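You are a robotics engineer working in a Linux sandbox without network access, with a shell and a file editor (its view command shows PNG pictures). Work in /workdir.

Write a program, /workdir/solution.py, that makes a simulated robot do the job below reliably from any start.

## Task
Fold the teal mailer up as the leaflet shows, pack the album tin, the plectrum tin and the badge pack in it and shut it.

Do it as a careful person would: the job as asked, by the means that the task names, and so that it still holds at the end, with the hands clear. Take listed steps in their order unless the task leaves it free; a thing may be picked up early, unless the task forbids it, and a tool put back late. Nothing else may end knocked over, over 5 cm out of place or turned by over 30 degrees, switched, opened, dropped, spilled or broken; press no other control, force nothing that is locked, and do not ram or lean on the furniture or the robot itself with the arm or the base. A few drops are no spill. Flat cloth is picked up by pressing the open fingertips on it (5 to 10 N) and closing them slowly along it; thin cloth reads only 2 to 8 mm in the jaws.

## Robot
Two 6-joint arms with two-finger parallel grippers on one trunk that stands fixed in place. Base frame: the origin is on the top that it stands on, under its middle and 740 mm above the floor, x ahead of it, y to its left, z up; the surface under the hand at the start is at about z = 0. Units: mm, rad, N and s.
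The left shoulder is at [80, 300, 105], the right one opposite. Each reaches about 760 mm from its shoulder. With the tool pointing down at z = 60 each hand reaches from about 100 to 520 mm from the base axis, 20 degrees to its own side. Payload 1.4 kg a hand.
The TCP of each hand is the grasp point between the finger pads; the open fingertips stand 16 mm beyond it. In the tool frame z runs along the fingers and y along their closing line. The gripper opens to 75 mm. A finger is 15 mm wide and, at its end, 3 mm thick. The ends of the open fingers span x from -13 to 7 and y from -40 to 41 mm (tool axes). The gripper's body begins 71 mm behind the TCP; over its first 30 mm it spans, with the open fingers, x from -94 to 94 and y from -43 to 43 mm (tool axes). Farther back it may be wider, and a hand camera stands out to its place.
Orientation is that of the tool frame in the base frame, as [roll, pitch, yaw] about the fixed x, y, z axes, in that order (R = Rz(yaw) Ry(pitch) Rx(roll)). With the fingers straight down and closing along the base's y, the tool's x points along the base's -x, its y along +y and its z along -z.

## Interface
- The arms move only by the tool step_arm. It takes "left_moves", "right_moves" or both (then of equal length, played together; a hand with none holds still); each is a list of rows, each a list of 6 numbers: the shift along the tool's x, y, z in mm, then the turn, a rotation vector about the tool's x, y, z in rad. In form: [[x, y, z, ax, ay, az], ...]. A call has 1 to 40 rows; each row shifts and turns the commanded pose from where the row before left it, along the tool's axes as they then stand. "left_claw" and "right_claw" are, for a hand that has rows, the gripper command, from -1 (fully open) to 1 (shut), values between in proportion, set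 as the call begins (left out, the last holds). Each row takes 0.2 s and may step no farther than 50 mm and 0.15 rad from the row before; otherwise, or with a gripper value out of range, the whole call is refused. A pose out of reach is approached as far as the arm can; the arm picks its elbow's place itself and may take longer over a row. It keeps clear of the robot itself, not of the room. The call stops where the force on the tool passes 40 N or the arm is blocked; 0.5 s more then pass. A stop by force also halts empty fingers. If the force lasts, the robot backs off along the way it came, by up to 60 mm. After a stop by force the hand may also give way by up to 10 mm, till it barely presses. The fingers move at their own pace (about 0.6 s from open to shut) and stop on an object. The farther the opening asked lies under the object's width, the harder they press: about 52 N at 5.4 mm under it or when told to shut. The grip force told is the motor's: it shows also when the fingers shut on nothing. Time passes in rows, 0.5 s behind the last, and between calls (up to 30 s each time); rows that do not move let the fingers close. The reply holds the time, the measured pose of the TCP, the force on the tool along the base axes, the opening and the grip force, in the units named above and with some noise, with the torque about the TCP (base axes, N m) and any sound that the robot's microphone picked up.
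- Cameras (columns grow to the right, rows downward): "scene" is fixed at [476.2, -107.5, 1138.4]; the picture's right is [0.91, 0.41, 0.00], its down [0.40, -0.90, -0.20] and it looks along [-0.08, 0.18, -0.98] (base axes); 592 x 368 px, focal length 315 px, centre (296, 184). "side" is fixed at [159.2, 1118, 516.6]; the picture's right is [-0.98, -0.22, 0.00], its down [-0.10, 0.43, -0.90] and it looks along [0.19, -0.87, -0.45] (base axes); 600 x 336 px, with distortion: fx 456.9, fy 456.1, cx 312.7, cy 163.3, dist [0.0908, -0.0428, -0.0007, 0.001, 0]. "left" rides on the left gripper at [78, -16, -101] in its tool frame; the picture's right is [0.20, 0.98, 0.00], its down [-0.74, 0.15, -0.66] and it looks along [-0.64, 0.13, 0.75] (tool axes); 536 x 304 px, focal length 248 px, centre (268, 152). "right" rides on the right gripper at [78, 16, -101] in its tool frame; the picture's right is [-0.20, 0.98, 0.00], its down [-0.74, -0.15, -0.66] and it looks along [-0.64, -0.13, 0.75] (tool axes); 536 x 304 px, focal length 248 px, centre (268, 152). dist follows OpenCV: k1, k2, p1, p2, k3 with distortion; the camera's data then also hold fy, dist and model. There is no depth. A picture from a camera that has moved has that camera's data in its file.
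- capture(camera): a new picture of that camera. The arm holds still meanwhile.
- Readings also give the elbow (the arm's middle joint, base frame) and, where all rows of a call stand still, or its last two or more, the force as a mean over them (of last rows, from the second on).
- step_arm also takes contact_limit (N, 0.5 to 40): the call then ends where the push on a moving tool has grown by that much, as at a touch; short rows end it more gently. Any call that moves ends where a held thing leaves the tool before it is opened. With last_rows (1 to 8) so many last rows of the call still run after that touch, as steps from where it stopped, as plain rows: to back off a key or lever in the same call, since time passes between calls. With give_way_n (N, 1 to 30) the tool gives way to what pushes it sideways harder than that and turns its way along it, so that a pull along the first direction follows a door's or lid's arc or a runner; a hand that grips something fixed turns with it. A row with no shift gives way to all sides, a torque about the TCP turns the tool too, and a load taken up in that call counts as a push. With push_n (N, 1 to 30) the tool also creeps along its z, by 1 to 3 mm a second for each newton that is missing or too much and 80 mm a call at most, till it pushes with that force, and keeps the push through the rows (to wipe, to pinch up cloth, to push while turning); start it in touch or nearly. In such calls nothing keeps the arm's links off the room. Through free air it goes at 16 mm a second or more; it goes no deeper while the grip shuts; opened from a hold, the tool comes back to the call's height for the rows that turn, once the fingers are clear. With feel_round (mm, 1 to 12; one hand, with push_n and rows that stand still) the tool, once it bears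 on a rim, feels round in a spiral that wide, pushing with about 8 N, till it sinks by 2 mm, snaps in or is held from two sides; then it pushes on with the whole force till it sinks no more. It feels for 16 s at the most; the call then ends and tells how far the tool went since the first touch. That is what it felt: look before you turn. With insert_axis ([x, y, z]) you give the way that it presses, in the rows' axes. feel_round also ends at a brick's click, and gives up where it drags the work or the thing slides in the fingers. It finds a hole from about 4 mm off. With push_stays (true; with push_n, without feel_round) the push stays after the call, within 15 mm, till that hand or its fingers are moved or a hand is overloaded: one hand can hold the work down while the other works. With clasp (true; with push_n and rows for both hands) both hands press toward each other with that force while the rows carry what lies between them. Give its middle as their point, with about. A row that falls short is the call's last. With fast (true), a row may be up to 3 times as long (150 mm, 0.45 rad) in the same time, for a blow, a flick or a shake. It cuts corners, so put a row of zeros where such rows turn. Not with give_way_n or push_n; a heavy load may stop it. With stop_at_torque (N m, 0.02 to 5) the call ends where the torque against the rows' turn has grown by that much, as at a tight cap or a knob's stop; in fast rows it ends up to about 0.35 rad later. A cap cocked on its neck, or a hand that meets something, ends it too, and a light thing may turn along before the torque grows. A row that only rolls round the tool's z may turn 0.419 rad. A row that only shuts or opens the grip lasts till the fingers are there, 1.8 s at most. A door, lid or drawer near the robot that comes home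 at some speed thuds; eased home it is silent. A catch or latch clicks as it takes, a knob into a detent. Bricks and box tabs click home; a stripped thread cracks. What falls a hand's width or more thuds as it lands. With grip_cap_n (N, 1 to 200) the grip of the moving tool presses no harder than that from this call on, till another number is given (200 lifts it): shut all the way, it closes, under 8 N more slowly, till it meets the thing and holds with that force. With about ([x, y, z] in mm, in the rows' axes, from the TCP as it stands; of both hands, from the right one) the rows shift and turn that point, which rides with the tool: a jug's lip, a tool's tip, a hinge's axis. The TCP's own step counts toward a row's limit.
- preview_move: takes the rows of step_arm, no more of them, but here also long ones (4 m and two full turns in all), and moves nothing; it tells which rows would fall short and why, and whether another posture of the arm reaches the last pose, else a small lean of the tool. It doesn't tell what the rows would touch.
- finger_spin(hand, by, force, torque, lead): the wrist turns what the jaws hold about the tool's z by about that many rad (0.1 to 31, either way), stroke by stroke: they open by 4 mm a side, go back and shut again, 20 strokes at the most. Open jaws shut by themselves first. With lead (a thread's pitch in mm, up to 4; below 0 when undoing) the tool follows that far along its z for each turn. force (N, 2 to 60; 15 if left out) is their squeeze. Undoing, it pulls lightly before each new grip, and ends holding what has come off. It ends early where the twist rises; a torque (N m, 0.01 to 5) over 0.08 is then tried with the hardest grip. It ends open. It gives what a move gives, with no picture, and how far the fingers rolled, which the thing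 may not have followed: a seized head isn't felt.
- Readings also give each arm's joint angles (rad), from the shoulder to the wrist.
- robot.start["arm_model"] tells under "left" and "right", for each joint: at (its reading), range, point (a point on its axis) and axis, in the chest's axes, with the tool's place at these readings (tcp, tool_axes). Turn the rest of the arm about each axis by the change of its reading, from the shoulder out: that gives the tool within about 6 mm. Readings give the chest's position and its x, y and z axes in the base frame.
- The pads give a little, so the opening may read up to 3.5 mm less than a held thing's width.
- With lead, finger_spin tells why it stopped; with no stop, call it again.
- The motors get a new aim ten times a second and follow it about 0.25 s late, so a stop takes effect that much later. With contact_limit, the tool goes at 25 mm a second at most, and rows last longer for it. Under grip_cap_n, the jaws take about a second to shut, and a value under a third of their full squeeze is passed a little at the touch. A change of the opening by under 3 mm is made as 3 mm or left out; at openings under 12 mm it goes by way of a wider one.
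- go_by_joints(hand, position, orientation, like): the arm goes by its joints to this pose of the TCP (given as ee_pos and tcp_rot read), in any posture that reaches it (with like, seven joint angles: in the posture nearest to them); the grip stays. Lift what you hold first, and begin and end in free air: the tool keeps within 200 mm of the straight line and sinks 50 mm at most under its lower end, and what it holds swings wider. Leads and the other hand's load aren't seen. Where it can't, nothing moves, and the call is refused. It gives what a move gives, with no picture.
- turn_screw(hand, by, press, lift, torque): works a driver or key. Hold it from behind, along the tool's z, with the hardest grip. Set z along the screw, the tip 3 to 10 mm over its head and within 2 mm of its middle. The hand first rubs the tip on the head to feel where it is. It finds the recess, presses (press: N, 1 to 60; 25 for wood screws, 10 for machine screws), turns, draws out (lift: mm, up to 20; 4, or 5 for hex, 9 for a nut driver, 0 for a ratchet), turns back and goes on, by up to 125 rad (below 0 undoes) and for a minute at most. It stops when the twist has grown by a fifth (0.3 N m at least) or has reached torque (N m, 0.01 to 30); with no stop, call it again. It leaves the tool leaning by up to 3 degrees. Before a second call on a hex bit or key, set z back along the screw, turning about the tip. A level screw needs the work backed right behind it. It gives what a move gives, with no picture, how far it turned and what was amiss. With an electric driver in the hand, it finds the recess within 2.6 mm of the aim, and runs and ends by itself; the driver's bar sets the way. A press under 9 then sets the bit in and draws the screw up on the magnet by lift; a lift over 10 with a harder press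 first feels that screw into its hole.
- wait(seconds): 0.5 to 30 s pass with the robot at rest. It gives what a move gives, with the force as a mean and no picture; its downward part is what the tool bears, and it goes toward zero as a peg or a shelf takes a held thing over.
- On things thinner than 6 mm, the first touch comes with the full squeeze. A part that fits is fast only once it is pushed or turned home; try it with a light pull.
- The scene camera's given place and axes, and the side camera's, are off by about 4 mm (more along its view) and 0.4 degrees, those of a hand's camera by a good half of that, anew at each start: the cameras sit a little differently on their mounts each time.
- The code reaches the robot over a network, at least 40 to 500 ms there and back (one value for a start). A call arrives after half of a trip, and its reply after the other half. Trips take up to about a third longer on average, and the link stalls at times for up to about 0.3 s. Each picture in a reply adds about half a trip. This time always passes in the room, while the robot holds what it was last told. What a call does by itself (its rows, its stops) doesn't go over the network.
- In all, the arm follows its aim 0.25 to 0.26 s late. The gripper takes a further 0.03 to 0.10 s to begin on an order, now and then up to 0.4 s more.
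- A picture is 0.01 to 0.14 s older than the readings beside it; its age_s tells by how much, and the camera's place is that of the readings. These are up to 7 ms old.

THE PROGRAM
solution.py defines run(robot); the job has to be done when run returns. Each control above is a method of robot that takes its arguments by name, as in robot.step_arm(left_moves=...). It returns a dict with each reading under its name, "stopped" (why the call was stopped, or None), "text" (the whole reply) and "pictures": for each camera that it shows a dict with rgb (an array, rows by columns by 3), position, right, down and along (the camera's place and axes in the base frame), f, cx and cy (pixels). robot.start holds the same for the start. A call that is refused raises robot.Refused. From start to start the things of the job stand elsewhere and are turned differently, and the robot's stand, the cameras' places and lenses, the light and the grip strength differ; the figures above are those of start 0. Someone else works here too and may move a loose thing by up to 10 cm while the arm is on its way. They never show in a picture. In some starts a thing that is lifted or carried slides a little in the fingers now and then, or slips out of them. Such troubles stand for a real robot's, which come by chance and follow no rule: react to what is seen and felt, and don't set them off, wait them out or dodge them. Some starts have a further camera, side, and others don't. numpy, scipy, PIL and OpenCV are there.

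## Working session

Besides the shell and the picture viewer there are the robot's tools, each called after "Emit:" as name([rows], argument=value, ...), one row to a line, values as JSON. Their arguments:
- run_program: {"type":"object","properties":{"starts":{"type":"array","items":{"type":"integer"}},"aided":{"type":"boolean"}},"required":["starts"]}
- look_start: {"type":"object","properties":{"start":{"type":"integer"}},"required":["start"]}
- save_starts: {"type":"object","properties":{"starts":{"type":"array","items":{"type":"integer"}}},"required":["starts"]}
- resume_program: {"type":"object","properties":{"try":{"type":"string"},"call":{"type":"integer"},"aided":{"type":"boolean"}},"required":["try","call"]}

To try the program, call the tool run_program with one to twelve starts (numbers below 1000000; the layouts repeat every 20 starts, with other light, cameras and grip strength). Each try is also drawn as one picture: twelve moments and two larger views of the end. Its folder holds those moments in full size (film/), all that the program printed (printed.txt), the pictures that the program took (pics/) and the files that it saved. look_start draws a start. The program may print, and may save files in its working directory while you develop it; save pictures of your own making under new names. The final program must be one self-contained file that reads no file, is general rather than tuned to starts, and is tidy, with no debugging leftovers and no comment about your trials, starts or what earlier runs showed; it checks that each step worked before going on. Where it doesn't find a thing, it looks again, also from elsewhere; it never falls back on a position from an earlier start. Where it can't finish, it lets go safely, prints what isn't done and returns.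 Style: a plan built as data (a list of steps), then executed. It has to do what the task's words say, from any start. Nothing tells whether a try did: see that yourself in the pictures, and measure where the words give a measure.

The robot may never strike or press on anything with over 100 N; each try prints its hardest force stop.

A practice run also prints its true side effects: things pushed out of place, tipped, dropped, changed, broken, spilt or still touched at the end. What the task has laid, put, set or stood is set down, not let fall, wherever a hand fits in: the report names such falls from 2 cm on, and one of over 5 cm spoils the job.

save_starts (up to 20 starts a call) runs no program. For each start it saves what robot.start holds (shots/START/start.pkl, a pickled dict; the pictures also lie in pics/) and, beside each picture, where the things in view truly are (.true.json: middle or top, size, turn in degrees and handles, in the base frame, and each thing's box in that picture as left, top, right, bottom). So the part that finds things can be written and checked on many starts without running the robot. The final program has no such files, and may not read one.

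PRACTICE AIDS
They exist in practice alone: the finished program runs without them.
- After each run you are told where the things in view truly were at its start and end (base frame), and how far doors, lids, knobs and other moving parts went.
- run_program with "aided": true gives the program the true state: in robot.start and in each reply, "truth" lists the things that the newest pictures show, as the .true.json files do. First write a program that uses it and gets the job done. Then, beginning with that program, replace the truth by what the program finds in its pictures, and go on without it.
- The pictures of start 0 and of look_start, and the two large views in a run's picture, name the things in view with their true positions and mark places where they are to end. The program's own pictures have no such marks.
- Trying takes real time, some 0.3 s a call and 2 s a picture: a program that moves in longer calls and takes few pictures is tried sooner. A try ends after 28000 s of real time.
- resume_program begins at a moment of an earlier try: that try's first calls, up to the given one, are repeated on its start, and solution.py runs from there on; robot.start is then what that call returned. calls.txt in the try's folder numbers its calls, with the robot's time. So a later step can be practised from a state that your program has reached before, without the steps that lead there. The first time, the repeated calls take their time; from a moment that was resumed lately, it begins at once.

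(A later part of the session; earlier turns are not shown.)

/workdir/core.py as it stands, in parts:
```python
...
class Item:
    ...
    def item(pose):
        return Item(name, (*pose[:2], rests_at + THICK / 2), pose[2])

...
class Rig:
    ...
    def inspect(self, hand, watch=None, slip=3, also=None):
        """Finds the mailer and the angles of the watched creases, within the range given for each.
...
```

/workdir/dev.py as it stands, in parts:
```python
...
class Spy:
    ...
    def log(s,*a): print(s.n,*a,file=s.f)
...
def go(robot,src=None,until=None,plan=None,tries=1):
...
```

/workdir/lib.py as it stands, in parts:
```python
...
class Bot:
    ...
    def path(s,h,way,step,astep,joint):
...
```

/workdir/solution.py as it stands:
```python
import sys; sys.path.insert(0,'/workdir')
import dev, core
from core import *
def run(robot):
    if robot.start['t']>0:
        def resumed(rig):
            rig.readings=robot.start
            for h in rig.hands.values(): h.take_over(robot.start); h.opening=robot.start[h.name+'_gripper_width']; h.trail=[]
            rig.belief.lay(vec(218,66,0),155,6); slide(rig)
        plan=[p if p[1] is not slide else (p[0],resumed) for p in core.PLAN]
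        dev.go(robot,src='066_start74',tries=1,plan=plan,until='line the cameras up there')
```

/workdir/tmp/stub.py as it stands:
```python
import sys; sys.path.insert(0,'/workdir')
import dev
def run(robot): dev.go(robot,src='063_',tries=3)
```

```bash
cd /workdir; grep "STROKE\|@\|!!" runs/067_start74/log.txt | cut -c1-190; cp tmp/stub.py solution.py; rm -rf tmp/src_067; cp -r src tmp/src_067
```

```text
55 ## slide the mailer into place t=140  @185,136,0,175 14:44
55    STROKE [[50.0, -131.5], [-81.0, 241.0]] 0 [[[228.0, 206.0], [374.0, 132.0]], [[190.0, -187.0], [336.0, -261.0]]]
56 stroke>travel  l[50,-151,37] e[0,4,2] F[-3,-2,1] w0.0/38  @224,64,0,155 stops so far: 1, the hardest at 40 N
61 stroke  l[47,-130,-3] e[-2,8,0] F[1,-4,2] r[-92,232,4] e[-6,-13,3] F[-0,3,-0]  @203,76,0,160 stops so far: 1, the hardest at 40 N
62 stroke  l[-90,-111,-4] e[24,21,-0] F[12,-0,5] r[-270,235,1] e[-21,-16,0] F[3,1,-0]  @247,34,0,145 stops so far: 1, the hardest at 40 N
66    STROKE [[148.0, -59.0], [-148.0, 59.0]] 0 [[[154.0, 168.0], [285.0, 121.0]], [[327.0, -99.0], [459.0, -146.0]]]
72 stroke  l[147,-64,-3] e[-4,0,-1] F[5,-3,-1] r[-159,71,0] e[-5,8,0] F[-4,7,3]  @252,27,0,144 stops so far: 1, the hardest at 40 N
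73 stroke  l[23,-101,-4] e[7,1,-1] F[11,-0,3] r[-284,36,0] e[4,10,0] F[3,7,3]  @373,-13,0,144 stops so far: 1, the hardest at 40 N
74 stroke  l[41,-107,49] e[-1,3,2] F[0,0,-3] r[-295,46,50] e[-6,4,-0] F[-1,-0,-2]  @379,-23,0,142 stops so far: 1, the hardest at 40 N
77    STROKE [[148.0, -59.0], [-148.0, 59.0]] -47 [[[292.0, 115.0], [441.0, 101.0]], [[451.0, -162.0], [346.0, -203.0]]]
83 stroke  l[135,-52,3] e[-16,11,5] F[2,-1,-0] r[-161,72,1] e[-8,9,0] F[-3,5,3]  @380,-30,0,142 stops so far: 1, the hardest at 40 N
84 stroke  l[7,-125,0] e[-15,22,2] F[4,0,2] r[-89,146,2] e[4,-16,1] F[-5,-6,1]  @340,-17,0,127 stops so far: 1, the hardest at 40 N
88    STROKE [[148.0, -59.0], [-81.0, 241.0]] 0 [[[290.0, 136.0], [343.0, 130.0]], [[186.0, -226.0], [239.0, -233.0]]]
94 stroke  l[152,-56,-1] e[-0,7,1] F[2,-3,3] r[-95,248,-0] e[-9,3,1] F[-2,4,6]  @338,-22,0,128 stops so far: 1, the hardest at 40 N
95 stroke  l[99,-94,2] e[-16,7,4] F[3,2,1] r[-124,203,-1] e[-1,-3,-0] F[3,6,3]  @382,-14,0,129 stops so far: 1, the hardest at 40 N
96 stroke  l[126,-113,49] e[-2,1,1] F[-0,-1,-2] r[-140,218,51] e[-3,1,2] F[0,1,-3]  @386,-6,0,130 stops so far: 1, the hardest at 40 N
99    STROKE [[148.0, -59.0], [-148.0, 59.0]] -43 [[[330.0, 145.0], [463.0, 85.0]], [[425.0, -159.0], [325.0, -202.0]]]
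105 stroke  l[140,-53,1] e[-12,10,2] F[2,-2,1] r[-159,71,1] e[-7,8,0] F[-3,5,3]  @384,-16,0,131 stops so far: 1, the hardest at 40 N
106 stroke  l[-8,-106,3] e[-26,24,5] F[5,1,1] r[-113,153,2] e[5,-16,2] F[-3,-4,2]  @377,-19,0,110 stops so far: 1, the hardest at 40 N
107 stroke  l[18,-147,47] e[-1,1,-1] F[-6,-4,-0] r[-133,178,53] e[-4,1,2] F[-0,-1,-2]  @379,-16,0,110 stops so far: 1, the hardest at 40 N
110    STROKE [[148.0, 59.0], [-148.0, -59.0]] -55 [[[265.0, 102.0], [421.0, 70.0]], [[477.0, -136.0], [348.0, -240.0]]]
117 stroke  l[41,-70,4] e[-29,8,5] F[4,4,-1] r[-196,95,2] e[11,-4,-0] F[-0,-4,1]  @363,-65,0,66 stops so far: 1, the hardest at 40 N
118 stroke  l[87,-80,48] e[-1,1,-0] F[0,2,-3] r[-230,102,55] e[-5,-0,4] F[0,-1,-3]  @366,-54,0,68 stops so far: 1, the hardest at 40 N
121    STROKE [[81.0, 241.0], [-148.0, -59.0]] -34 [[[166.0, 113.0], [305.0, 147.0]], [[355.0, -214.0], [280.0, -229.0]]]
128 stroke  l[156,111,1] e[-15,-16,3] F[1,7,2] r[-187,9,4] e[11,6,4] F[1,-5,4]  @374,-103,0,37 stops so far: 1, the hardest at 40 N
132    STROKE [[81.0, 241.0], [-148.0, -59.0]] -36 [[[287.0, 139.0], [423.0, 134.0]], [[280.0, -238.0], [194.0, -166.0]]]
138 stroke  l[86,246,-1] e[1,1,1] F[4,3,3] r[-153,-64,0] e[-0,-1,1] F[-4,-0,4]  @375,-101,0,37 stops so far: 1, the hardest at 40 N
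139 stroke  l[188,172,-1] e[-5,15,1] F[1,7,-2] r[-179,38,1] e[2,-11,2] F[-3,-4,3]  @356,-103,0,5 stops so far: 1, the hardest at 40 N
140 stroke  l[199,175,48] e[-0,1,-0] F[-0,-0,-2] r[-197,24,52] e[2,-4,2] F[-1,0,-3]  @358,-109,0,4 stops so far: 1, the hardest at 40 N
143 ## line the cameras up there t=254  @358,-109,0,4 14:47
143 ## END t=254 cpu=8  @358,-109,0,4
```

```bash
cd /workdir && cat > solution.py <<'E'
import sys,inspect; sys.path.insert(0,'/workdir')
import dev, core
def run(robot):
    bg=core.best_grasp; todo=[int(abs(robot.start['left_ee_pos'][2])*10)%3==0]
    def forced(rig,item,styles):
        r=bg(rig,item,styles)
        if todo[0] and inspect.stack(0)[1].function=='pack' and item.name=='plectrum tin':
            todo[0]=False; dev.SPY.log('   FORCED RELAY'); return (0,*r[1:])
        return r
    core.best_grasp=forced
    dev.go(robot,src='063_',tries=3)
E
```

```text
(no output)
```

Emit:
run_program(starts=[218,208,228,214,217,213,206,207,203,202,211,200], aided=true)

```text
start 218: the program ran to its end; ended at 368 s after 189 calls; force stops 0; side effects: none; picture: runs/068_start218/film.png
truly, at the start (base frame, mm): teal mailer middle [296.0, 179.0, 2.0], turned 179.0 degrees; album tin middle [244.0, -201.0, 8.0], turned -85.0 degrees; teal mailer inside top [296.0, 175.0, 3.0], turned 179.0 degrees; plectrum tin middle [445.0, -129.0, 8.0], turned -108.0 degrees; badge pack middle [585.0, -63.0, 8.0], turned 80.0 degrees; teal mailer left front ear middle [419.0, 271.0, 2.0], turned to -0.0 degrees (shut 90.0, open 0.0); teal mailer front wall middle [298.0, 274.0, 2.0], turned to 0.0 degrees (shut 90.0, open 0.0); teal mailer left outer wall middle [431.0, 176.0, 2.0], turned to -0.0 degrees (shut 90.0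, open 0.0); teal mailer left wall top middle [471.0, 175.0, 2.0], turned to 0.0 degrees (shut 90.0, open 0.0); teal mailer left inner wall middle [510.0, 174.0, 2.0], turned to 0.0 degrees (shut 90.0, open 0.0); teal mailer left back ear middle [415.0, 82.0, 2.0], turned to 0.0 degrees (shut 90.0, open 0.0); teal mailer right front ear middle [177.0, 276.0, 2.0], turned to -0.0 degrees (shut 90.0, open 0.0); teal mailer tuck flap middle [290.0, -101.0, 2.0], turned to -0.0 degrees (shut 90.0, open 0.0); teal mailer back wall middle [294.0, 83.0, 2.0], turned to -0.0 degrees (shut 90.0, open 0.0); teal mailer right outer wall middle [161.0, 182.0, 2.0], turned to -0.0 degrees (shut 90.0, open 0.0); teal mailer left lid wing middle [406.0, -13.0, 2.0], turned to 0.0 degrees (shut 90.0, open 0.0)
truly, at the end (base frame, mm): teal mailer middle [342.0, -98.0, 2.0], turned 2.0 degrees; album tin middle [380.0, -428.0, 8.0], turned 180.0 degrees; teal mailer inside top [342.0, -94.0, 3.0], turned 2.0 degrees; plectrum tin middle [483.0, -430.0, 8.0], turned 179.0 degrees; badge pack middle [266.0, -427.0, 8.0], turned -1.0 degrees; teal mailer back wall middle [338.0, -2.0, 2.0], turned to 0.1 degrees (shut 90.0, open 0.0); teal mailer front wall middle [345.0, -162.0, 37.0], turned to 82.1 degrees (shut 90.0, open 0.0); teal mailer left front ear middle [227.0, -178.0, 35.0], turned to -26.7 degrees (shut 90.0, open 0.0); teal mailer left outer wall middle [207.0, -103.0, 2.0], turned to 0.0 degrees (shut 90.0, open 0.0); teal mailer left back ear middle [217.0, -9.0, 2.0], turned to 0.3 degrees (shut 90.0, open 0.0); teal mailer left wall top middle [167.0, -105.0, 2.0], turned to 0.0 degrees (shut 90.0, open 0.0); teal mailer right back ear middle [460.0, 1.0, 2.0],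 turned to 0.3 degrees (shut 90.0, open 0.0); teal mailer right outer wall middle [477.0, -93.0, 2.0], turned to 0.0 degrees (shut 90.0, open 0.0); teal mailer lid middle [335.0, 91.0, 2.0], turned to -0.1 degrees (shut 90.0, open 0.0); teal mailer right front ear middle [464.0, -169.0, 35.0], turned to -26.7 degrees (shut 90.0, open 0.0); teal mailer left lid wing middle [221.0, 87.0, 2.0], turned to 0.1 degrees (shut 90.0, open 0.0)
truly, parts that move: teal mailer left front ear turns from 90 (shut) to 0 (open) degrees: -0 at the start, -40.6 to 0.2 on the way, -26.7 at the end; teal mailer front wall turns from 90 (shut) to 0 (open) degrees: 0 at the start, 0 to 151.1 on the way, 82.1 at the end; teal mailer left outer wall turns from 90 (shut) to 0 (open) degrees: -0 at the start, -0 to 0.5 on the way, 0 at the end; teal mailer left wall top turns from 90 (shut) to 0 (open) degrees: 0 at the start, 0 to 0.1 on the way, 0 at the end; teal mailer left inner wall turns from 90 (shut) to 0 (open) degrees: 0 at the start, 0 to 0 on the way, -0 at the end; teal mailer left back ear turns from 90 (shut) to 0 (open) degrees: 0 at the start, 0 to 0.3 on the way, 0.3 at the end; teal mailer right front ear turns from 90 (shut) to 0 (open) degrees: -0 at the start, -40.6 to 0.2 on the way, -26.7 at the end; teal mailer tuck flap turns from 90 (shut) to 0 (open) degrees: -0 at the start, -0 to 46.8 on the way, 20 at the end
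!187 the arm fell short.
!188 the arm fell short.
!189 the arm fell short.
FAILED fold up the front wall
189 F=82 T=20 lFE=-27 rFE=-27 @342,-98,0,2

start 208: the program ran to its end; ended at 1008 s after 467 calls; force stops 0; side effects: none; picture: runs/068_start208/film.png
truly, at the start (base frame, mm): teal mailer middle [257.0, 158.0, 2.0], turned 8.0 degrees; album tin middle [126.0, -158.0, 8.0], turned 173.0 degrees; teal mailer inside top [257.0, 162.0, 3.0], turned 8.0 degrees; plectrum tin middle [274.0, -218.0, 8.0], turned 149.0 degrees; badge pack middle [250.0, -64.0, 8.0], turned -37.0 degrees; teal mailer right outer wall middle [391.0, 176.0, 2.0], turned to -0.0 degrees (shut 90.0, open 0.0); teal mailer right back ear middle [365.0, 267.0, 2.0], turned to 0.0 degrees (shut 90.0, open 0.0); teal mailer right wall top middle [431.0, 181.0, 2.0], turned to 0.0 degrees (shut 90.0, open 0.0); teal mailer right inner wall middle [470.0, 187.0, 2.0], turned to 0.0 degrees (shut 90.0, open 0.0); teal mailer right front ear middle [390.0, 81.0, 2.0], turned to -0.0 degrees (shut 90.0, open 0.0); teal mailer right lid wing middle [345.0, 361.0, 2.0], turned to 0.0 degrees (shut 90.0, open 0.0); teal mailer back wall middle [244.0, 252.0, 2.0], turned to -0.0 degrees (shut 90.0, open 0.0); teal mailer front wall middle [270.0, 63.0, 2.0], turned to 0.0 degrees (shut 90.0, open 0.0); teal mailer lid middle [232.0, 345.0, 2.0], turned to -0.0 degrees (shut 90.0, open 0.0); teal mailer left back ear middle [124.0, 235.0, 2.0], turned to 0.0 degrees (shut 90.0, open 0.0); teal mailer tuck flap middle [220.0, 435.0, 2.0], turned to -0.0 degrees (shut 90.0, open 0.0)
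truly, at the end (base frame, mm): teal mailer middle [331.0, -54.0, 2.0], turned -87.0 degrees; album tin middle [340.0, -55.0, 11.0], turned -177.0 degrees; teal mailer inside top [335.0, -53.0, 3.0], turned -87.0 degrees; plectrum tin middle [342.0, -53.0, 27.0], turned -177.0 degrees; badge pack middle [342.0, -54.0, 43.0], turned 3.0 degrees; mailer leaflet middle [491.0, 556.0, 133.0], turned -87.0 degrees; teal mailer right wall top middle [336.0, -149.0, 75.0], turned to 79.0 degrees (shut 90.0, open 0.0); teal mailer right outer wall middle [336.0, -152.0, 38.0], turned to 89.7 degrees (shut 90.0, open 0.0); teal mailer right inner wall middle [336.0, -145.0, 40.0], turned to 100.3 degrees (shut 90.0, open 0.0); teal mailer right lid wing middle [337.0, -141.0, 45.0], turned to 89.2 degrees (shut 90.0, open 0.0); teal mailer right back ear middle [368.0, -147.0, 36.0], turned to 89.5 degrees (shut 90.0, open 0.0); teal mailer lid middle [331.0, -54.0, 72.0], turned to 91.3 degrees (shut 90.0, open 0.0); teal mailer front wall middle [272.0, -57.0, 38.0], turned to 89.3 degrees (shut 90.0, open 0.0); teal mailer tuck flap middle [275.0, -57.0, 37.0], turned to 88.4 degrees (shut 90.0, open 0.0); teal mailer left wall top middle [326.0, 41.0, 75.0], turned to 80.5 degrees (shut 90.0, open 0.0); teal mailer left outer wall middle [326.0, 45.0, 38.0], turned to 89.7 degrees (shut 90.0, open 0.0)
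truly, parts that move: teal mailer right outer wall turns from 90 (shut) to 0 (open) degrees: -0 at the start, -0 to 90.3 on the way, 89.7 at the end; teal mailer right back ear turns from 90 (shut) to 0 (open) degrees: 0 at the start, -33.7 to 171.8 on the way, 89.5 at the end; teal mailer right wall top turns from 90 (shut) to 0 (open) degrees: 0 at the start, 0 to 91.3 on the way, 79 at the end; teal mailer right inner wall turns from 90 (shut) to 0 (open) degrees: 0 at the start, -0.1 to 110.7 on the way, 100.3 at the end; teal mailer right front ear turns from 90 (shut) to 0 (open) degrees: -0 at the start, -38.8 to 168.7 on the way, 89.5 at the end; teal mailer right lid wing turns from 90 (shut) to 0 (open) degrees: 0 at the start, 0 to 107.3 on the way, 89.2 at the end; teal mailer back wall turns from 90 (shut) to 0 (open) degrees: -0 at the start, -0 to 150.3 on the way, 91 at the end; teal mailer front wall turns from 90 (shut) to 0 (open) degrees: 0 at the start, -0.1 to 150.6 on the way, 89.3 at the end
!177 the right hand finds no free way.
467 F=89 B=91 L=91 T=88 lFE=90 lBE=90 lWg=103 lO=90 lW=80 lI=99 rFE=90 rBE=90 rWg=89 rO=90 rW=79 rI=100 @331,-54,0,-87

start 228: the program ran to its end; ended at 927 s after 463 calls; force stops 0; side effects: none; picture: runs/068_start228/film.png
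truly, at the start (base frame, mm): teal mailer middle [257.0, 158.0, 2.0], turned 8.0 degrees; album tin middle [126.0, -158.0, 8.0], turned 173.0 degrees; teal mailer inside top [257.0, 162.0, 3.0], turned 8.0 degrees; plectrum tin middle [274.0, -218.0, 8.0], turned 149.0 degrees; badge pack middle [250.0, -64.0, 8.0], turned -37.0 degrees; teal mailer right outer wall middle [391.0, 176.0, 2.0], turned to -0.0 degrees (shut 90.0, open 0.0); teal mailer right back ear middle [365.0, 267.0, 2.0], turned to 0.0 degrees (shut 90.0, open 0.0); teal mailer right wall top middle [431.0, 181.0, 2.0], turned to 0.0 degrees (shut 90.0, open 0.0); teal mailer right inner wall middle [470.0, 187.0, 2.0], turned to 0.0 degrees (shut 90.0, open 0.0); teal mailer right front ear middle [390.0, 81.0, 2.0], turned to -0.0 degrees (shut 90.0, open 0.0); teal mailer right lid wing middle [345.0, 361.0, 2.0], turned to 0.0 degrees (shut 90.0, open 0.0); teal mailer back wall middle [244.0, 252.0, 2.0], turned to -0.0 degrees (shut 90.0, open 0.0); teal mailer front wall middle [270.0, 63.0, 2.0], turned to 0.0 degrees (shut 90.0, open 0.0); teal mailer lid middle [232.0, 345.0, 2.0], turned to -0.0 degrees (shut 90.0, open 0.0); teal mailer left back ear middle [124.0, 235.0, 2.0], turned to 0.0 degrees (shut 90.0, open 0.0); teal mailer tuck flap middle [220.0, 435.0, 2.0], turned to -0.0 degrees (shut 90.0, open 0.0)
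truly, at the end (base frame, mm): teal mailer middle [327.0, -57.0, 2.0], turned -87.0 degrees; album tin middle [335.0, -59.0, 11.0], turned -177.0 degrees; teal mailer inside top [331.0, -57.0, 3.0], turned -87.0 degrees; plectrum tin middle [338.0, -57.0, 27.0], turned -179.0 degrees; badge pack middle [338.0, -57.0, 43.0], turned 4.0 degrees; mailer leaflet middle [488.0, 555.0, 133.0], turned -87.0 degrees; teal mailer right wall top middle [332.0, -152.0, 75.0], turned to 81.4 degrees (shut 90.0, open 0.0); teal mailer right front ear middle [300.0, -154.0, 37.0], turned to 89.5 degrees (shut 90.0, open 0.0); teal mailer right outer wall middle [333.0, -155.0, 38.0], turned to 89.7 degrees (shut 90.0, open 0.0); teal mailer right inner wall middle [332.0, -148.0, 40.0], turned to 97.9 degrees (shut 90.0, open 0.0); teal mailer right lid wing middle [334.0, -144.0, 45.0], turned to 89.2 degrees (shut 90.0, open 0.0); teal mailer right back ear middle [364.0, -150.0, 36.0], turned to 89.5 degrees (shut 90.0, open 0.0); teal mailer lid middle [328.0, -57.0, 72.0], turned to 91.3 degrees (shut 90.0, open 0.0); teal mailer front wall middle [268.0, -60.0, 38.0], turned to 89.3 degrees (shut 90.0, open 0.0); teal mailer tuck flap middle [271.0, -60.0, 37.0], turned to 88.4 degrees (shut 90.0, open 0.0); teal mailer left wall top middle [323.0, 38.0, 75.0], turned to 80.7 degrees (shut 90.0, open 0.0)
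truly, parts that move: teal mailer right outer wall turns from 90 (shut) to 0 (open) degrees: -0 at the start, -0 to 90.3 on the way, 89.7 at the end; teal mailer right back ear turns from 90 (shut) to 0 (open) degrees: 0 at the start, -31.5 to 171.9 on the way, 89.5 at the end; teal mailer right wall top turns from 90 (shut) to 0 (open) degrees: 0 at the start, -0.1 to 98 on the way, 81.4 at the end; teal mailer right inner wall turns from 90 (shut) to 0 (open) degrees: 0 at the start, 0 to 110.5 on the way, 97.9 at the end; teal mailer right front ear turns from 90 (shut) to 0 (open) degrees: -0 at the start, -40 to 170.6 on the way, 89.5 at the end; teal mailer right lid wing turns from 90 (shut) to 0 (open) degrees: 0 at the start, 0 to 110.3 on the way, 89.2 at the end; teal mailer back wall turns from 90 (shut) to 0 (open) degrees: -0 at the start, -0.1 to 149.7 on the way, 91 at the end; teal mailer front wall turns from 90 (shut) to 0 (open) degrees: 0 at the start, -0.1 to 151.1 on the way, 89.3 at the end

463 F=89 B=91 L=91 T=88 lFE=90 lBE=90 lWg=103 lO=90 lW=81 lI=99 rFE=90 rBE=90 rWg=89 rO=90 rW=81 rI=98 @327,-57,0,-87

start 214: the program ran to its end; ended at 878 s after 494 calls; force stops 0; side effects: none; picture: runs/068_start214/film.png
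truly, at the start (base frame, mm): teal mailer middle [185.0, 136.0, 2.0], turned 175.0 degrees; album tin middle [243.0, -288.0, 8.0], turned -178.0 degrees; teal mailer inside top [185.0, 132.0, 3.0], turned 175.0 degrees; plectrum tin middle [354.0, -378.0, 8.0], turned 104.0 degrees; badge pack middle [346.0, -175.0, 8.0], turned -4.0 degrees; teal mailer left front ear middle [314.0, 220.0, 2.0], turned to -0.0 degrees (shut 90.0, open 0.0); teal mailer left inner wall middle [399.0, 119.0, 2.0], turned to 0.0 degrees (shut 90.0, open 0.0); teal mailer left wall top middle [360.0, 122.0, 2.0], turned to 0.0 degrees (shut 90.0, open 0.0); teal mailer left outer wall middle [320.0, 125.0, 2.0], turned to -0.0 degrees (shut 90.0, open 0.0); mailer leaflet middle [579.0, 455.0, 133.0], turned -90.0 degrees; teal mailer front wall middle [193.0, 231.0, 2.0], turned to 0.0 degrees (shut 90.0, open 0.0); teal mailer left lid wing middle [284.0, -62.0, 2.0], turned to 0.0 degrees (shut 90.0, open 0.0); teal mailer left back ear middle [299.0, 32.0, 2.0], turned to 0.0 degrees (shut 90.0, open 0.0); teal mailer tuck flap middle [163.0, -143.0, 2.0], turned to -0.0 degrees (shut 90.0, open 0.0); teal mailer right front ear middle [72.0, 240.0, 2.0], turned to -0.0 degrees (shut 90.0, open 0.0); teal mailer lid middle [170.0, -53.0, 2.0], turned to -0.0 degrees (shut 90.0, open 0.0)
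truly, at the end (base frame, mm): teal mailer middle [327.0, -24.0, 2.0], turned -91.0 degrees; album tin middle [335.0, -23.0, 11.0], turned 179.0 degrees; teal mailer inside top [331.0, -24.0, 3.0], turned -91.0 degrees; plectrum tin middle [336.0, -22.0, 27.0], turned 179.0 degrees; badge pack middle [337.0, -23.0, 43.0], turned 1.0 degrees; mailer leaflet middle [579.0, 455.0, 133.0], turned -90.0 degrees; teal mailer right wall top middle [326.0, -119.0, 75.0], turned to 79.9 degrees (shut 90.0, open 0.0); teal mailer right outer wall middle [326.0, -122.0, 38.0], turned to 89.7 degrees (shut 90.0, open 0.0); teal mailer right inner wall middle [326.0, -115.0, 40.0], turned to 99.4 degrees (shut 90.0, open 0.0); teal mailer right lid wing middle [328.0, -111.0, 45.0], turned to 89.2 degrees (shut 90.0, open 0.0); teal mailer right back ear middle [358.0, -119.0, 36.0], turned to 89.5 degrees (shut 90.0, open 0.0); bench video light middle [246.0, 760.0, 257.0], turned 54.0 degrees; teal mailer left wall top middle [328.0, 71.0, 75.0], turned to 81.3 degrees (shut 90.0, open 0.0); teal mailer left front ear middle [295.0, 71.0, 37.0], turned to 89.5 degrees (shut 90.0, open 0.0); teal mailer left outer wall middle [328.0, 75.0, 38.0], turned to 89.7 degrees (shut 90.0, open 0.0); teal mailer left inner wall middle [328.0, 67.0, 40.0], turned to 98.1 degrees (shut 90.0, open 0.0)
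truly, parts that move: teal mailer left front ear turns from 90 (shut) to 0 (open) degrees: -0 at the start, -35 to 167.2 on the way, 89.5 at the end; teal mailer left inner wall turns from 90 (shut) to 0 (open) degrees: 0 at the start, -0.2 to 101.5 on the way, 98.1 at the end; teal mailer left wall top turns from 90 (shut) to 0 (open) degrees: 0 at the start, 0 to 98.3 on the way, 81.3 at the end; teal mailer left outer wall turns from 90 (shut) to 0 (open) degrees: -0 at the start, -0.1 to 90.3 on the way, 89.7 at the end; teal mailer front wall turns from 90 (shut) to 0 (open) degrees: 0 at the start, 0 to 149.6 on the way, 89.3 at the end; teal mailer left lid wing turns from 90 (shut) to 0 (open) degrees: 0 at the start, -3.9 to 172 on the way, 103.2 at the end; teal mailer left back ear turns from 90 (shut) to 0 (open) degrees: 0 at the start, -34.1 to 159.3 on the way, 89.5 at the end; teal mailer tuck flap turns from 90 (shut) to 0 (open) degrees: -0 at the start, -0 to 126.6 on the way, 88.4 at the end

494 F=89 B=91 L=91 T=88 lFE=90 lBE=90 lWg=103 lO=90 lW=81 lI=98 rFE=90 rBE=90 rWg=89 rO=90 rW=80 rI=99 @327,-24,0,-91

start 217: the program ran to its end; ended at 818 s after 478 calls; force stops 0; side effects: none; picture: runs/068_start217/film.png
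truly, at the start (base frame, mm): teal mailer middle [310.0, 102.0, 2.0], turned -95.0 degrees; album tin middle [199.0, -232.0, 8.0], turned -86.0 degrees; teal mailer inside top [314.0, 102.0, 3.0], turned -95.0 degrees; plectrum tin middle [345.0, -228.0, 8.0], turned -33.0 degrees; badge pack middle [492.0, -181.0, 8.0], turned -99.0 degrees; teal mailer left inner wall middle [330.0, 315.0, 2.0], turned to 0.0 degrees (shut 90.0, open 0.0); teal mailer left wall top middle [327.0, 276.0, 2.0], turned to 0.0 degrees (shut 90.0, open 0.0); teal mailer left back ear middle [415.0, 214.0, 2.0], turned to 0.0 degrees (shut 90.0, open 0.0); teal mailer left outer wall middle [323.0, 237.0, 2.0], turned to -0.0 degrees (shut 90.0, open 0.0); teal mailer left lid wing middle [509.0, 198.0, 2.0], turned to 0.0 degrees (shut 90.0, open 0.0); teal mailer left front ear middle [228.0, 232.0, 2.0], turned to -0.0 degrees (shut 90.0, open 0.0); teal mailer back wall middle [405.0, 93.0, 2.0], turned to -0.0 degrees (shut 90.0, open 0.0); teal mailer right inner wall middle [290.0, -111.0, 2.0], turned to 0.0 degrees (shut 90.0, open 0.0); teal mailer lid middle [499.0, 85.0, 2.0], turned to -0.0 degrees (shut 90.0, open 0.0); teal mailer right wall top middle [294.0, -72.0, 2.0], turned to 0.0 degrees (shut 90.0, open 0.0); teal mailer front wall middle [215.0, 111.0, 2.0], turned to -0.0 degrees (shut 90.0, open 0.0)
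truly, at the end (base frame, mm): teal mailer middle [318.0, -21.0, 2.0], turned -91.0 degrees; teal mailer inside top [322.0, -21.0, 3.0], turned -91.0 degrees; plectrum tin middle [326.0, -21.0, 27.0], turned 0.0 degrees; badge pack middle [328.0, -21.0, 43.0], turned 179.0 degrees; teal mailer right wall top middle [316.0, -116.0, 75.0], turned to 81.4 degrees (shut 90.0, open 0.0); teal mailer right outer wall middle [316.0, -119.0, 38.0], turned to 89.7 degrees (shut 90.0, open 0.0); teal mailer right front ear middle [284.0, -115.0, 37.0], turned to 89.5 degrees (shut 90.0, open 0.0); teal mailer right inner wall middle [317.0, -112.0, 40.0], turned to 98.0 degrees (shut 90.0, open 0.0); teal mailer right lid wing middle [318.0, -108.0, 45.0], turned to 89.2 degrees (shut 90.0, open 0.0); teal mailer right back ear middle [348.0, -116.0, 36.0], turned to 89.5 degrees (shut 90.0, open 0.0); mailer leaflet middle [629.0, 505.0, 133.0], turned -90.0 degrees; teal mailer left wall top middle [319.0, 75.0, 75.0], turned to 80.4 degrees (shut 90.0, open 0.0); teal mailer left front ear middle [287.0, 75.0, 37.0], turned to 89.5 degrees (shut 90.0, open 0.0); teal mailer left outer wall middle [320.0, 78.0, 38.0], turned to 89.7 degrees (shut 90.0, open 0.0); teal mailer left inner wall middle [319.0, 71.0, 40.0], turned to 99.0 degrees (shut 90.0, open 0.0); teal mailer left back ear middle [351.0, 74.0, 36.0], turned to 89.5 degrees (shut 90.0, open 0.0)
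truly, parts that move: teal mailer left inner wall turns from 90 (shut) to 0 (open) degrees: 0 at the start, 0 to 111.9 on the way, 99 at the end; teal mailer left wall top turns from 90 (shut) to 0 (open) degrees: 0 at the start, 0 to 98.2 on the way, 80.4 at the end; teal mailer left back ear turns from 90 (shut) to 0 (open) degrees: 0 at the start, -44 to 171.9 on the way, 89.5 at the end; teal mailer left outer wall turns from 90 (shut) to 0 (open) degrees: -0 at the start, -0.1 to 90.3 on the way, 89.7 at the end; teal mailer left lid wing turns from 90 (shut) to 0 (open) degrees: 0 at the start, 0 to 172 on the way, 103.2 at the end; teal mailer left front ear turns from 90 (shut) to 0 (open) degrees: -0 at the start, -35.7 to 163.3 on the way, 89.5 at the end; teal mailer back wall turns from 90 (shut) to 0 (open) degrees: -0 at the start, -0 to 153.2 on the way, 91 at the end; teal mailer right inner wall turns from 90 (shut) to 0 (open) degrees: 0 at the start, 0 to 110.7 on the way, 98 at the end

478 F=89 B=91 L=91 T=88 lFE=90 lBE=90 lWg=103 lO=90 lW=80 lI=99 rFE=90 rBE=90 rWg=89 rO=90 rW=81 rI=98 @318,-21,0,-91

start 213: the program ran to its end; ended at 991 s after 570 calls; force stops 0; side effects: none; picture: runs/068_start213/film.png
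truly, at the start (base frame, mm): teal mailer middle [221.0, 106.0, 2.0], turned -137.0 degrees; album tin middle [172.0, -215.0, 8.0], turned 159.0 degrees; teal mailer inside top [224.0, 103.0, 3.0], turned -137.0 degrees; plectrum tin middle [321.0, -294.0, 8.0], turned -130.0 degrees; badge pack middle [573.0, -65.0, 8.0], turned 34.0 degrees; teal mailer left inner wall middle [378.0, 251.0, 2.0], turned to 0.0 degrees (shut 90.0, open 0.0); teal mailer left wall top middle [350.0, 225.0, 2.0], turned to 0.0 degrees (shut 90.0, open 0.0); teal mailer left outer wall middle [320.0, 198.0, 2.0], turned to -0.0 degrees (shut 90.0, open 0.0); teal mailer left front ear middle [246.0, 258.0, 2.0], turned to -0.0 degrees (shut 90.0, open 0.0); teal mailer left back ear middle [374.0, 119.0, 2.0], turned to 0.0 degrees (shut 90.0, open 0.0); teal mailer tuck flap middle [411.0, -99.0, 2.0], turned to -0.0 degrees (shut 90.0, open 0.0); teal mailer right lid wing middle [266.0, -110.0, 2.0], turned to 0.0 degrees (shut 90.0, open 0.0); teal mailer left lid wing middle [434.0, 45.0, 2.0], turned to 0.0 degrees (shut 90.0, open 0.0); teal mailer lid middle [350.0, -33.0, 2.0], turned to -0.0 degrees (shut 90.0, open 0.0); teal mailer front wall middle [157.0, 176.0, 2.0], turned to 0.0 degrees (shut 90.0, open 0.0); teal mailer back wall middle [286.0, 36.0, 2.0], turned to -0.0 degrees (shut 90.0, open 0.0)
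truly, at the end (base frame, mm): teal mailer middle [326.0, -31.0, 2.0], turned -87.0 degrees; album tin middle [335.0, -34.0, 11.0], turned -177.0 degrees; teal mailer inside top [330.0, -31.0, 3.0], turned -87.0 degrees; plectrum tin middle [336.0, -33.0, 27.0], turned -178.0 degrees; badge pack middle [337.0, -33.0, 43.0], turned 4.0 degrees; teal mailer right wall top middle [330.0, -126.0, 75.0], turned to 79.8 degrees (shut 90.0, open 0.0); teal mailer right front ear middle [297.0, -128.0, 37.0], turned to 89.5 degrees (shut 90.0, open 0.0); teal mailer right outer wall middle [330.0, -130.0, 38.0], turned to 89.7 degrees (shut 90.0, open 0.0); teal mailer right inner wall middle [330.0, -123.0, 40.0], turned to 99.5 degrees (shut 90.0, open 0.0); teal mailer right lid wing middle [331.0, -119.0, 45.0], turned to 89.2 degrees (shut 90.0, open 0.0); mailer leaflet middle [629.0, 505.0, 133.0], turned -90.0 degrees; teal mailer left wall top middle [322.0, 64.0, 75.0], turned to 80.6 degrees (shut 90.0, open 0.0); teal mailer left outer wall middle [322.0, 67.0, 38.0], turned to 89.7 degrees (shut 90.0, open 0.0); teal mailer left front ear middle [289.0, 62.0, 37.0], turned to 89.5 degrees (shut 90.0, open 0.0); teal mailer left inner wall middle [322.0, 60.0, 40.0], turned to 98.7 degrees (shut 90.0, open 0.0); teal mailer left back ear middle [354.0, 65.0, 36.0], turned to 89.5 degrees (shut 90.0, open 0.0)
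truly, parts that move: teal mailer left inner wall turns from 90 (shut) to 0 (open) degrees: 0 at the start, -0.1 to 107 on the way, 98.7 at the end; teal mailer left wall top turns from 90 (shut) to 0 (open) degrees: 0 at the start, 0 to 98.2 on the way, 80.6 at the end; teal mailer left outer wall turns from 90 (shut) to 0 (open) degrees: -0 at the start, -0.8 to 90.3 on the way, 89.7 at the end; teal mailer left front ear turns from 90 (shut) to 0 (open) degrees: -0 at the start, -35.5 to 165.9 on the way, 89.5 at the end; teal mailer left back ear turns from 90 (shut) to 0 (open) degrees: 0 at the start, -32.4 to 160.6 on the way, 89.5 at the end; teal mailer tuck flap turns from 90 (shut) to 0 (open) degrees: -0 at the start, -0 to 126.5 on the way, 88.4 at the end; teal mailer right lid wing turns from 90 (shut) to 0 (open) degrees: 0 at the start, 0 to 107.4 on the way, 89.2 at the end; teal mailer left lid wing turns from 90 (shut) to 0 (open) degrees: 0 at the start, -6 to 172 on the way, 103.2 at the end

570 F=89 B=91 L=91 T=88 lFE=90 lBE=90 lWg=103 lO=90 lW=81 lI=99 rFE=90 rBE=90 rWg=89 rO=90 rW=80 rI=100 @326,-31,0,-87

start 206: the program ran to its end; ended at 996 s after 514 calls; force stops 0; side effects: none; picture: runs/068_start206/film.png
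truly, at the start (base frame, mm): teal mailer middle [372.0, 46.0, 2.0], turned 86.0 degrees; album tin middle [336.0, -316.0, 8.0], turned -13.0 degrees; teal mailer inside top [368.0, 46.0, 3.0], turned 86.0 degrees; plectrum tin middle [110.0, -139.0, 8.0], turned -116.0 degrees; badge pack middle [555.0, -98.0, 8.0], turned 98.0 degrees; teal mailer right inner wall middle [388.0, 260.0, 2.0], turned to 0.0 degrees (shut 90.0, open 0.0); teal mailer right wall top middle [385.0, 220.0, 2.0], turned to 0.0 degrees (shut 90.0, open 0.0); teal mailer right outer wall middle [382.0, 181.0, 2.0], turned to -0.0 degrees (shut 90.0, open 0.0); teal mailer left inner wall middle [355.0, -167.0, 2.0], turned to 0.0 degrees (shut 90.0, open 0.0); teal mailer right front ear middle [475.0, 160.0, 2.0], turned to -0.0 degrees (shut 90.0, open 0.0); teal mailer right back ear middle [287.0, 174.0, 2.0], turned to 0.0 degrees (shut 90.0, open 0.0); teal mailer left wall top middle [358.0, -128.0, 2.0], turned to 0.0 degrees (shut 90.0, open 0.0); teal mailer left outer wall middle [361.0, -88.0, 2.0], turned to -0.0 degrees (shut 90.0, open 0.0); teal mailer left front ear middle [456.0, -82.0, 2.0], turned to -0.0 degrees (shut 90.0, open 0.0); teal mailer right lid wing middle [192.0, 175.0, 2.0], turned to 0.0 degrees (shut 90.0, open 0.0); teal mailer left back ear middle [269.0, -68.0, 2.0], turned to 0.0 degrees (shut 90.0, open 0.0)
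truly, at the end (base frame, mm): teal mailer middle [329.0, -19.0, 2.0], turned -89.0 degrees; album tin middle [336.0, -22.0, 11.0], turned 2.0 degrees; plectrum tin middle [338.0, -12.0, 27.0], turned 179.0 degrees; badge pack middle [344.0, -16.0, 43.0], turned 2.0 degrees; teal mailer right wall top middle [331.0, -115.0, 75.0], turned to 81.1 degrees (shut 90.0, open 0.0); teal mailer right front ear middle [298.0, -115.0, 37.0], turned to 89.5 degrees (shut 90.0, open 0.0); teal mailer right outer wall middle [331.0, -118.0, 38.0], turned to 89.7 degrees (shut 90.0, open 0.0); teal mailer right inner wall middle [331.0, -111.0, 40.0], turned to 98.3 degrees (shut 90.0, open 0.0); teal mailer right lid wing middle [332.0, -107.0, 45.0], turned to 89.2 degrees (shut 90.0, open 0.0); teal mailer right back ear middle [362.0, -114.0, 36.0], turned to 89.5 degrees (shut 90.0, open 0.0); mailer leaflet middle [629.0, 505.0, 133.0], turned -90.0 degrees; teal mailer left wall top middle [327.0, 76.0, 75.0], turned to 80.6 degrees (shut 90.0, open 0.0); teal mailer left outer wall middle [327.0, 79.0, 38.0], turned to 89.7 degrees (shut 90.0, open 0.0); teal mailer left front ear middle [294.0, 75.0, 37.0], turned to 89.5 degrees (shut 90.0, open 0.0); teal mailer left inner wall middle [327.0, 72.0, 40.0], turned to 98.8 degrees (shut 90.0, open 0.0); teal mailer left back ear middle [359.0, 76.0, 36.0], turned to 89.5 degrees (shut 90.0, open 0.0)
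truly, parts that move: teal mailer right inner wall turns from 90 (shut) to 0 (open) degrees: 0 at the start, 0 to 110.4 on the way, 98.3 at the end; teal mailer right wall top turns from 90 (shut) to 0 (open) degrees: 0 at the start, -0.1 to 98.4 on the way, 81.1 at the end; teal mailer right outer wall turns from 90 (shut) to 0 (open) degrees: -0 at the start, -0 to 90.3 on the way, 89.7 at the end; teal mailer left inner wall turns from 90 (shut) to 0 (open) degrees: 0 at the start, 0 to 105.7 on the way, 98.8 at the end; teal mailer right front ear turns from 90 (shut) to 0 (open) degrees: -0 at the start, -36.3 to 164.7 on the way, 89.5 at the end; teal mailer right back ear turns from 90 (shut) to 0 (open) degrees: 0 at the start, -71 to 171.9 on the way, 89.5 at the end; teal mailer left wall top turns from 90 (shut) to 0 (open) degrees: 0 at the start, 0 to 98.2 on the way, 80.6 at the end; teal mailer left outer wall turns from 90 (shut) to 0 (open) degrees: -0 at the start, -0.2 to 90.2 on the way, 89.7 at the end

514 F=89 B=91 L=91 T=88 lFE=90 lBE=90 lWg=103 lO=90 lW=81 lI=99 rFE=90 rBE=90 rWg=89 rO=90 rW=81 rI=98 @329,-19,0,-89

start 207: the program ran to its end; ended at 844 s after 446 calls; force stops 1, the hardest at 40 N; side effects: mo picks is still touched; picture: runs/068_start207/film.png
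truly, at the start (base frame, mm): teal mailer middle [304.0, 211.0, 2.0], turned 156.0 degrees; album tin middle [331.0, -138.0, 8.0], turned -143.0 degrees; teal mailer inside top [302.0, 208.0, 3.0], turned 156.0 degrees; plectrum tin middle [627.0, -93.0, 8.0], turned 142.0 degrees; badge pack middle [508.0, -142.0, 8.0], turned 30.0 degrees; teal mailer front wall middle [343.0, 298.0, 2.0], turned to 0.0 degrees (shut 90.0, open 0.0); teal mailer left front ear middle [453.0, 247.0, 2.0], turned to -0.0 degrees (shut 90.0, open 0.0); teal mailer left outer wall middle [427.0, 156.0, 2.0], turned to -0.0 degrees (shut 90.0, open 0.0); teal mailer left wall top middle [463.0, 140.0, 2.0], turned to 0.0 degrees (shut 90.0, open 0.0); teal mailer right front ear middle [232.0, 347.0, 2.0], turned to -0.0 degrees (shut 90.0, open 0.0); teal mailer left inner wall middle [499.0, 124.0, 2.0], turned to 0.0 degrees (shut 90.0, open 0.0); teal mailer back wall middle [265.0, 124.0, 2.0], turned to -0.0 degrees (shut 90.0, open 0.0); teal mailer right outer wall middle [181.0, 266.0, 2.0], turned to -0.0 degrees (shut 90.0, open 0.0); teal mailer left back ear middle [376.0, 76.0, 2.0], turned to 0.0 degrees (shut 90.0, open 0.0); teal mailer right wall top middle [144.0, 283.0, 2.0], turned to 0.0 degrees (shut 90.0, open 0.0); teal mailer right back ear middle [155.0, 175.0, 2.0], turned to 0.0 degrees (shut 90.0, open 0.0)
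truly, at the end (base frame, mm): teal mailer middle [316.0, -25.0, 2.0], turned -90.0 degrees; album tin middle [326.0, -25.0, 11.0], turned -180.0 degrees; teal mailer inside top [320.0, -25.0, 3.0], turned -90.0 degrees; plectrum tin middle [313.0, -428.0, 19.0], turned -180.0 degrees; badge pack middle [391.0, -413.0, 8.0], turned 0.0 degrees; teal mailer right outer wall middle [316.0, -124.0, 38.0], turned to 89.7 degrees (shut 90.0, open 0.0); teal mailer right front ear middle [283.0, -120.0, 37.0], turned to 89.5 degrees (shut 90.0, open 0.0); teal mailer right wall top middle [316.0, -120.0, 75.0], turned to 81.0 degrees (shut 90.0, open 0.0); teal mailer right back ear middle [349.0, -120.0, 37.0], turned to 89.5 degrees (shut 90.0, open 0.0); teal mailer right inner wall middle [316.0, -117.0, 40.0], turned to 98.4 degrees (shut 90.0, open 0.0); teal mailer right lid wing middle [377.0, -140.0, 132.0], turned to 1.1 degrees (shut 90.0, open 0.0); mailer leaflet middle [629.0, 505.0, 133.0], turned -90.0 degrees; teal mailer left lid wing middle [378.0, 89.0, 132.0], turned to 0.1 degrees (shut 90.0, open 0.0); teal mailer left wall top middle [317.0, 70.0, 75.0], turned to 82.5 degrees (shut 90.0, open 0.0); teal mailer left outer wall middle [317.0, 73.0, 38.0], turned to 89.7 degrees (shut 90.0, open 0.0); teal mailer left front ear middle [284.0, 70.0, 37.0], turned to 89.5 degrees (shut 90.0, open 0.0)
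truly, parts that move: teal mailer front wall turns from 90 (shut) to 0 (open) degrees: 0 at the start, -0.3 to 148.9 on the way, 89.1 at the end; teal mailer left front ear turns from 90 (shut) to 0 (open) degrees: -0 at the start, -32.6 to 166.3 on the way, 89.5 at the end; teal mailer left outer wall turns from 90 (shut) to 0 (open) degrees: -0 at the start, -0.1 to 90.3 on the way, 89.7 at the end; teal mailer left wall top turns from 90 (shut) to 0 (open) degrees: 0 at the start, 0 to 98.3 on the way, 82.5 at the end; teal mailer right front ear turns from 90 (shut) to 0 (open) degrees: -0 at the start, -32.6 to 171.1 on the way, 89.5 at the end; teal mailer left inner wall turns from 90 (shut) to 0 (open) degrees: 0 at the start, -0.1 to 107.2 on the way, 96.9 at the end; teal mailer back wall turns from 90 (shut) to 0 (open) degrees: -0 at the start, -0 to 149.8 on the way, 89.2 at the end; teal mailer right outer wall turns from 90 (shut) to 0 (open) degrees: -0 at the start, -0 to 90.3 on the way, 89.7 at the end
!438 the plectrum tin has caught on something.
!442 the plectrum tin has caught on something.
!446 the plectrum tin has caught on something.
FAILED pack the plectrum tin
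446 F=89 B=89 T=17 lFE=90 lBE=90 lO=90 lW=82 lI=97 rFE=90 rBE=90 rO=90 rW=81 rI=98 @316,-25,0,-90

start 203: the program ran to its end; ended at 905 s after 475 calls; force stops 0; side effects: none; picture: runs/068_start203/film.png
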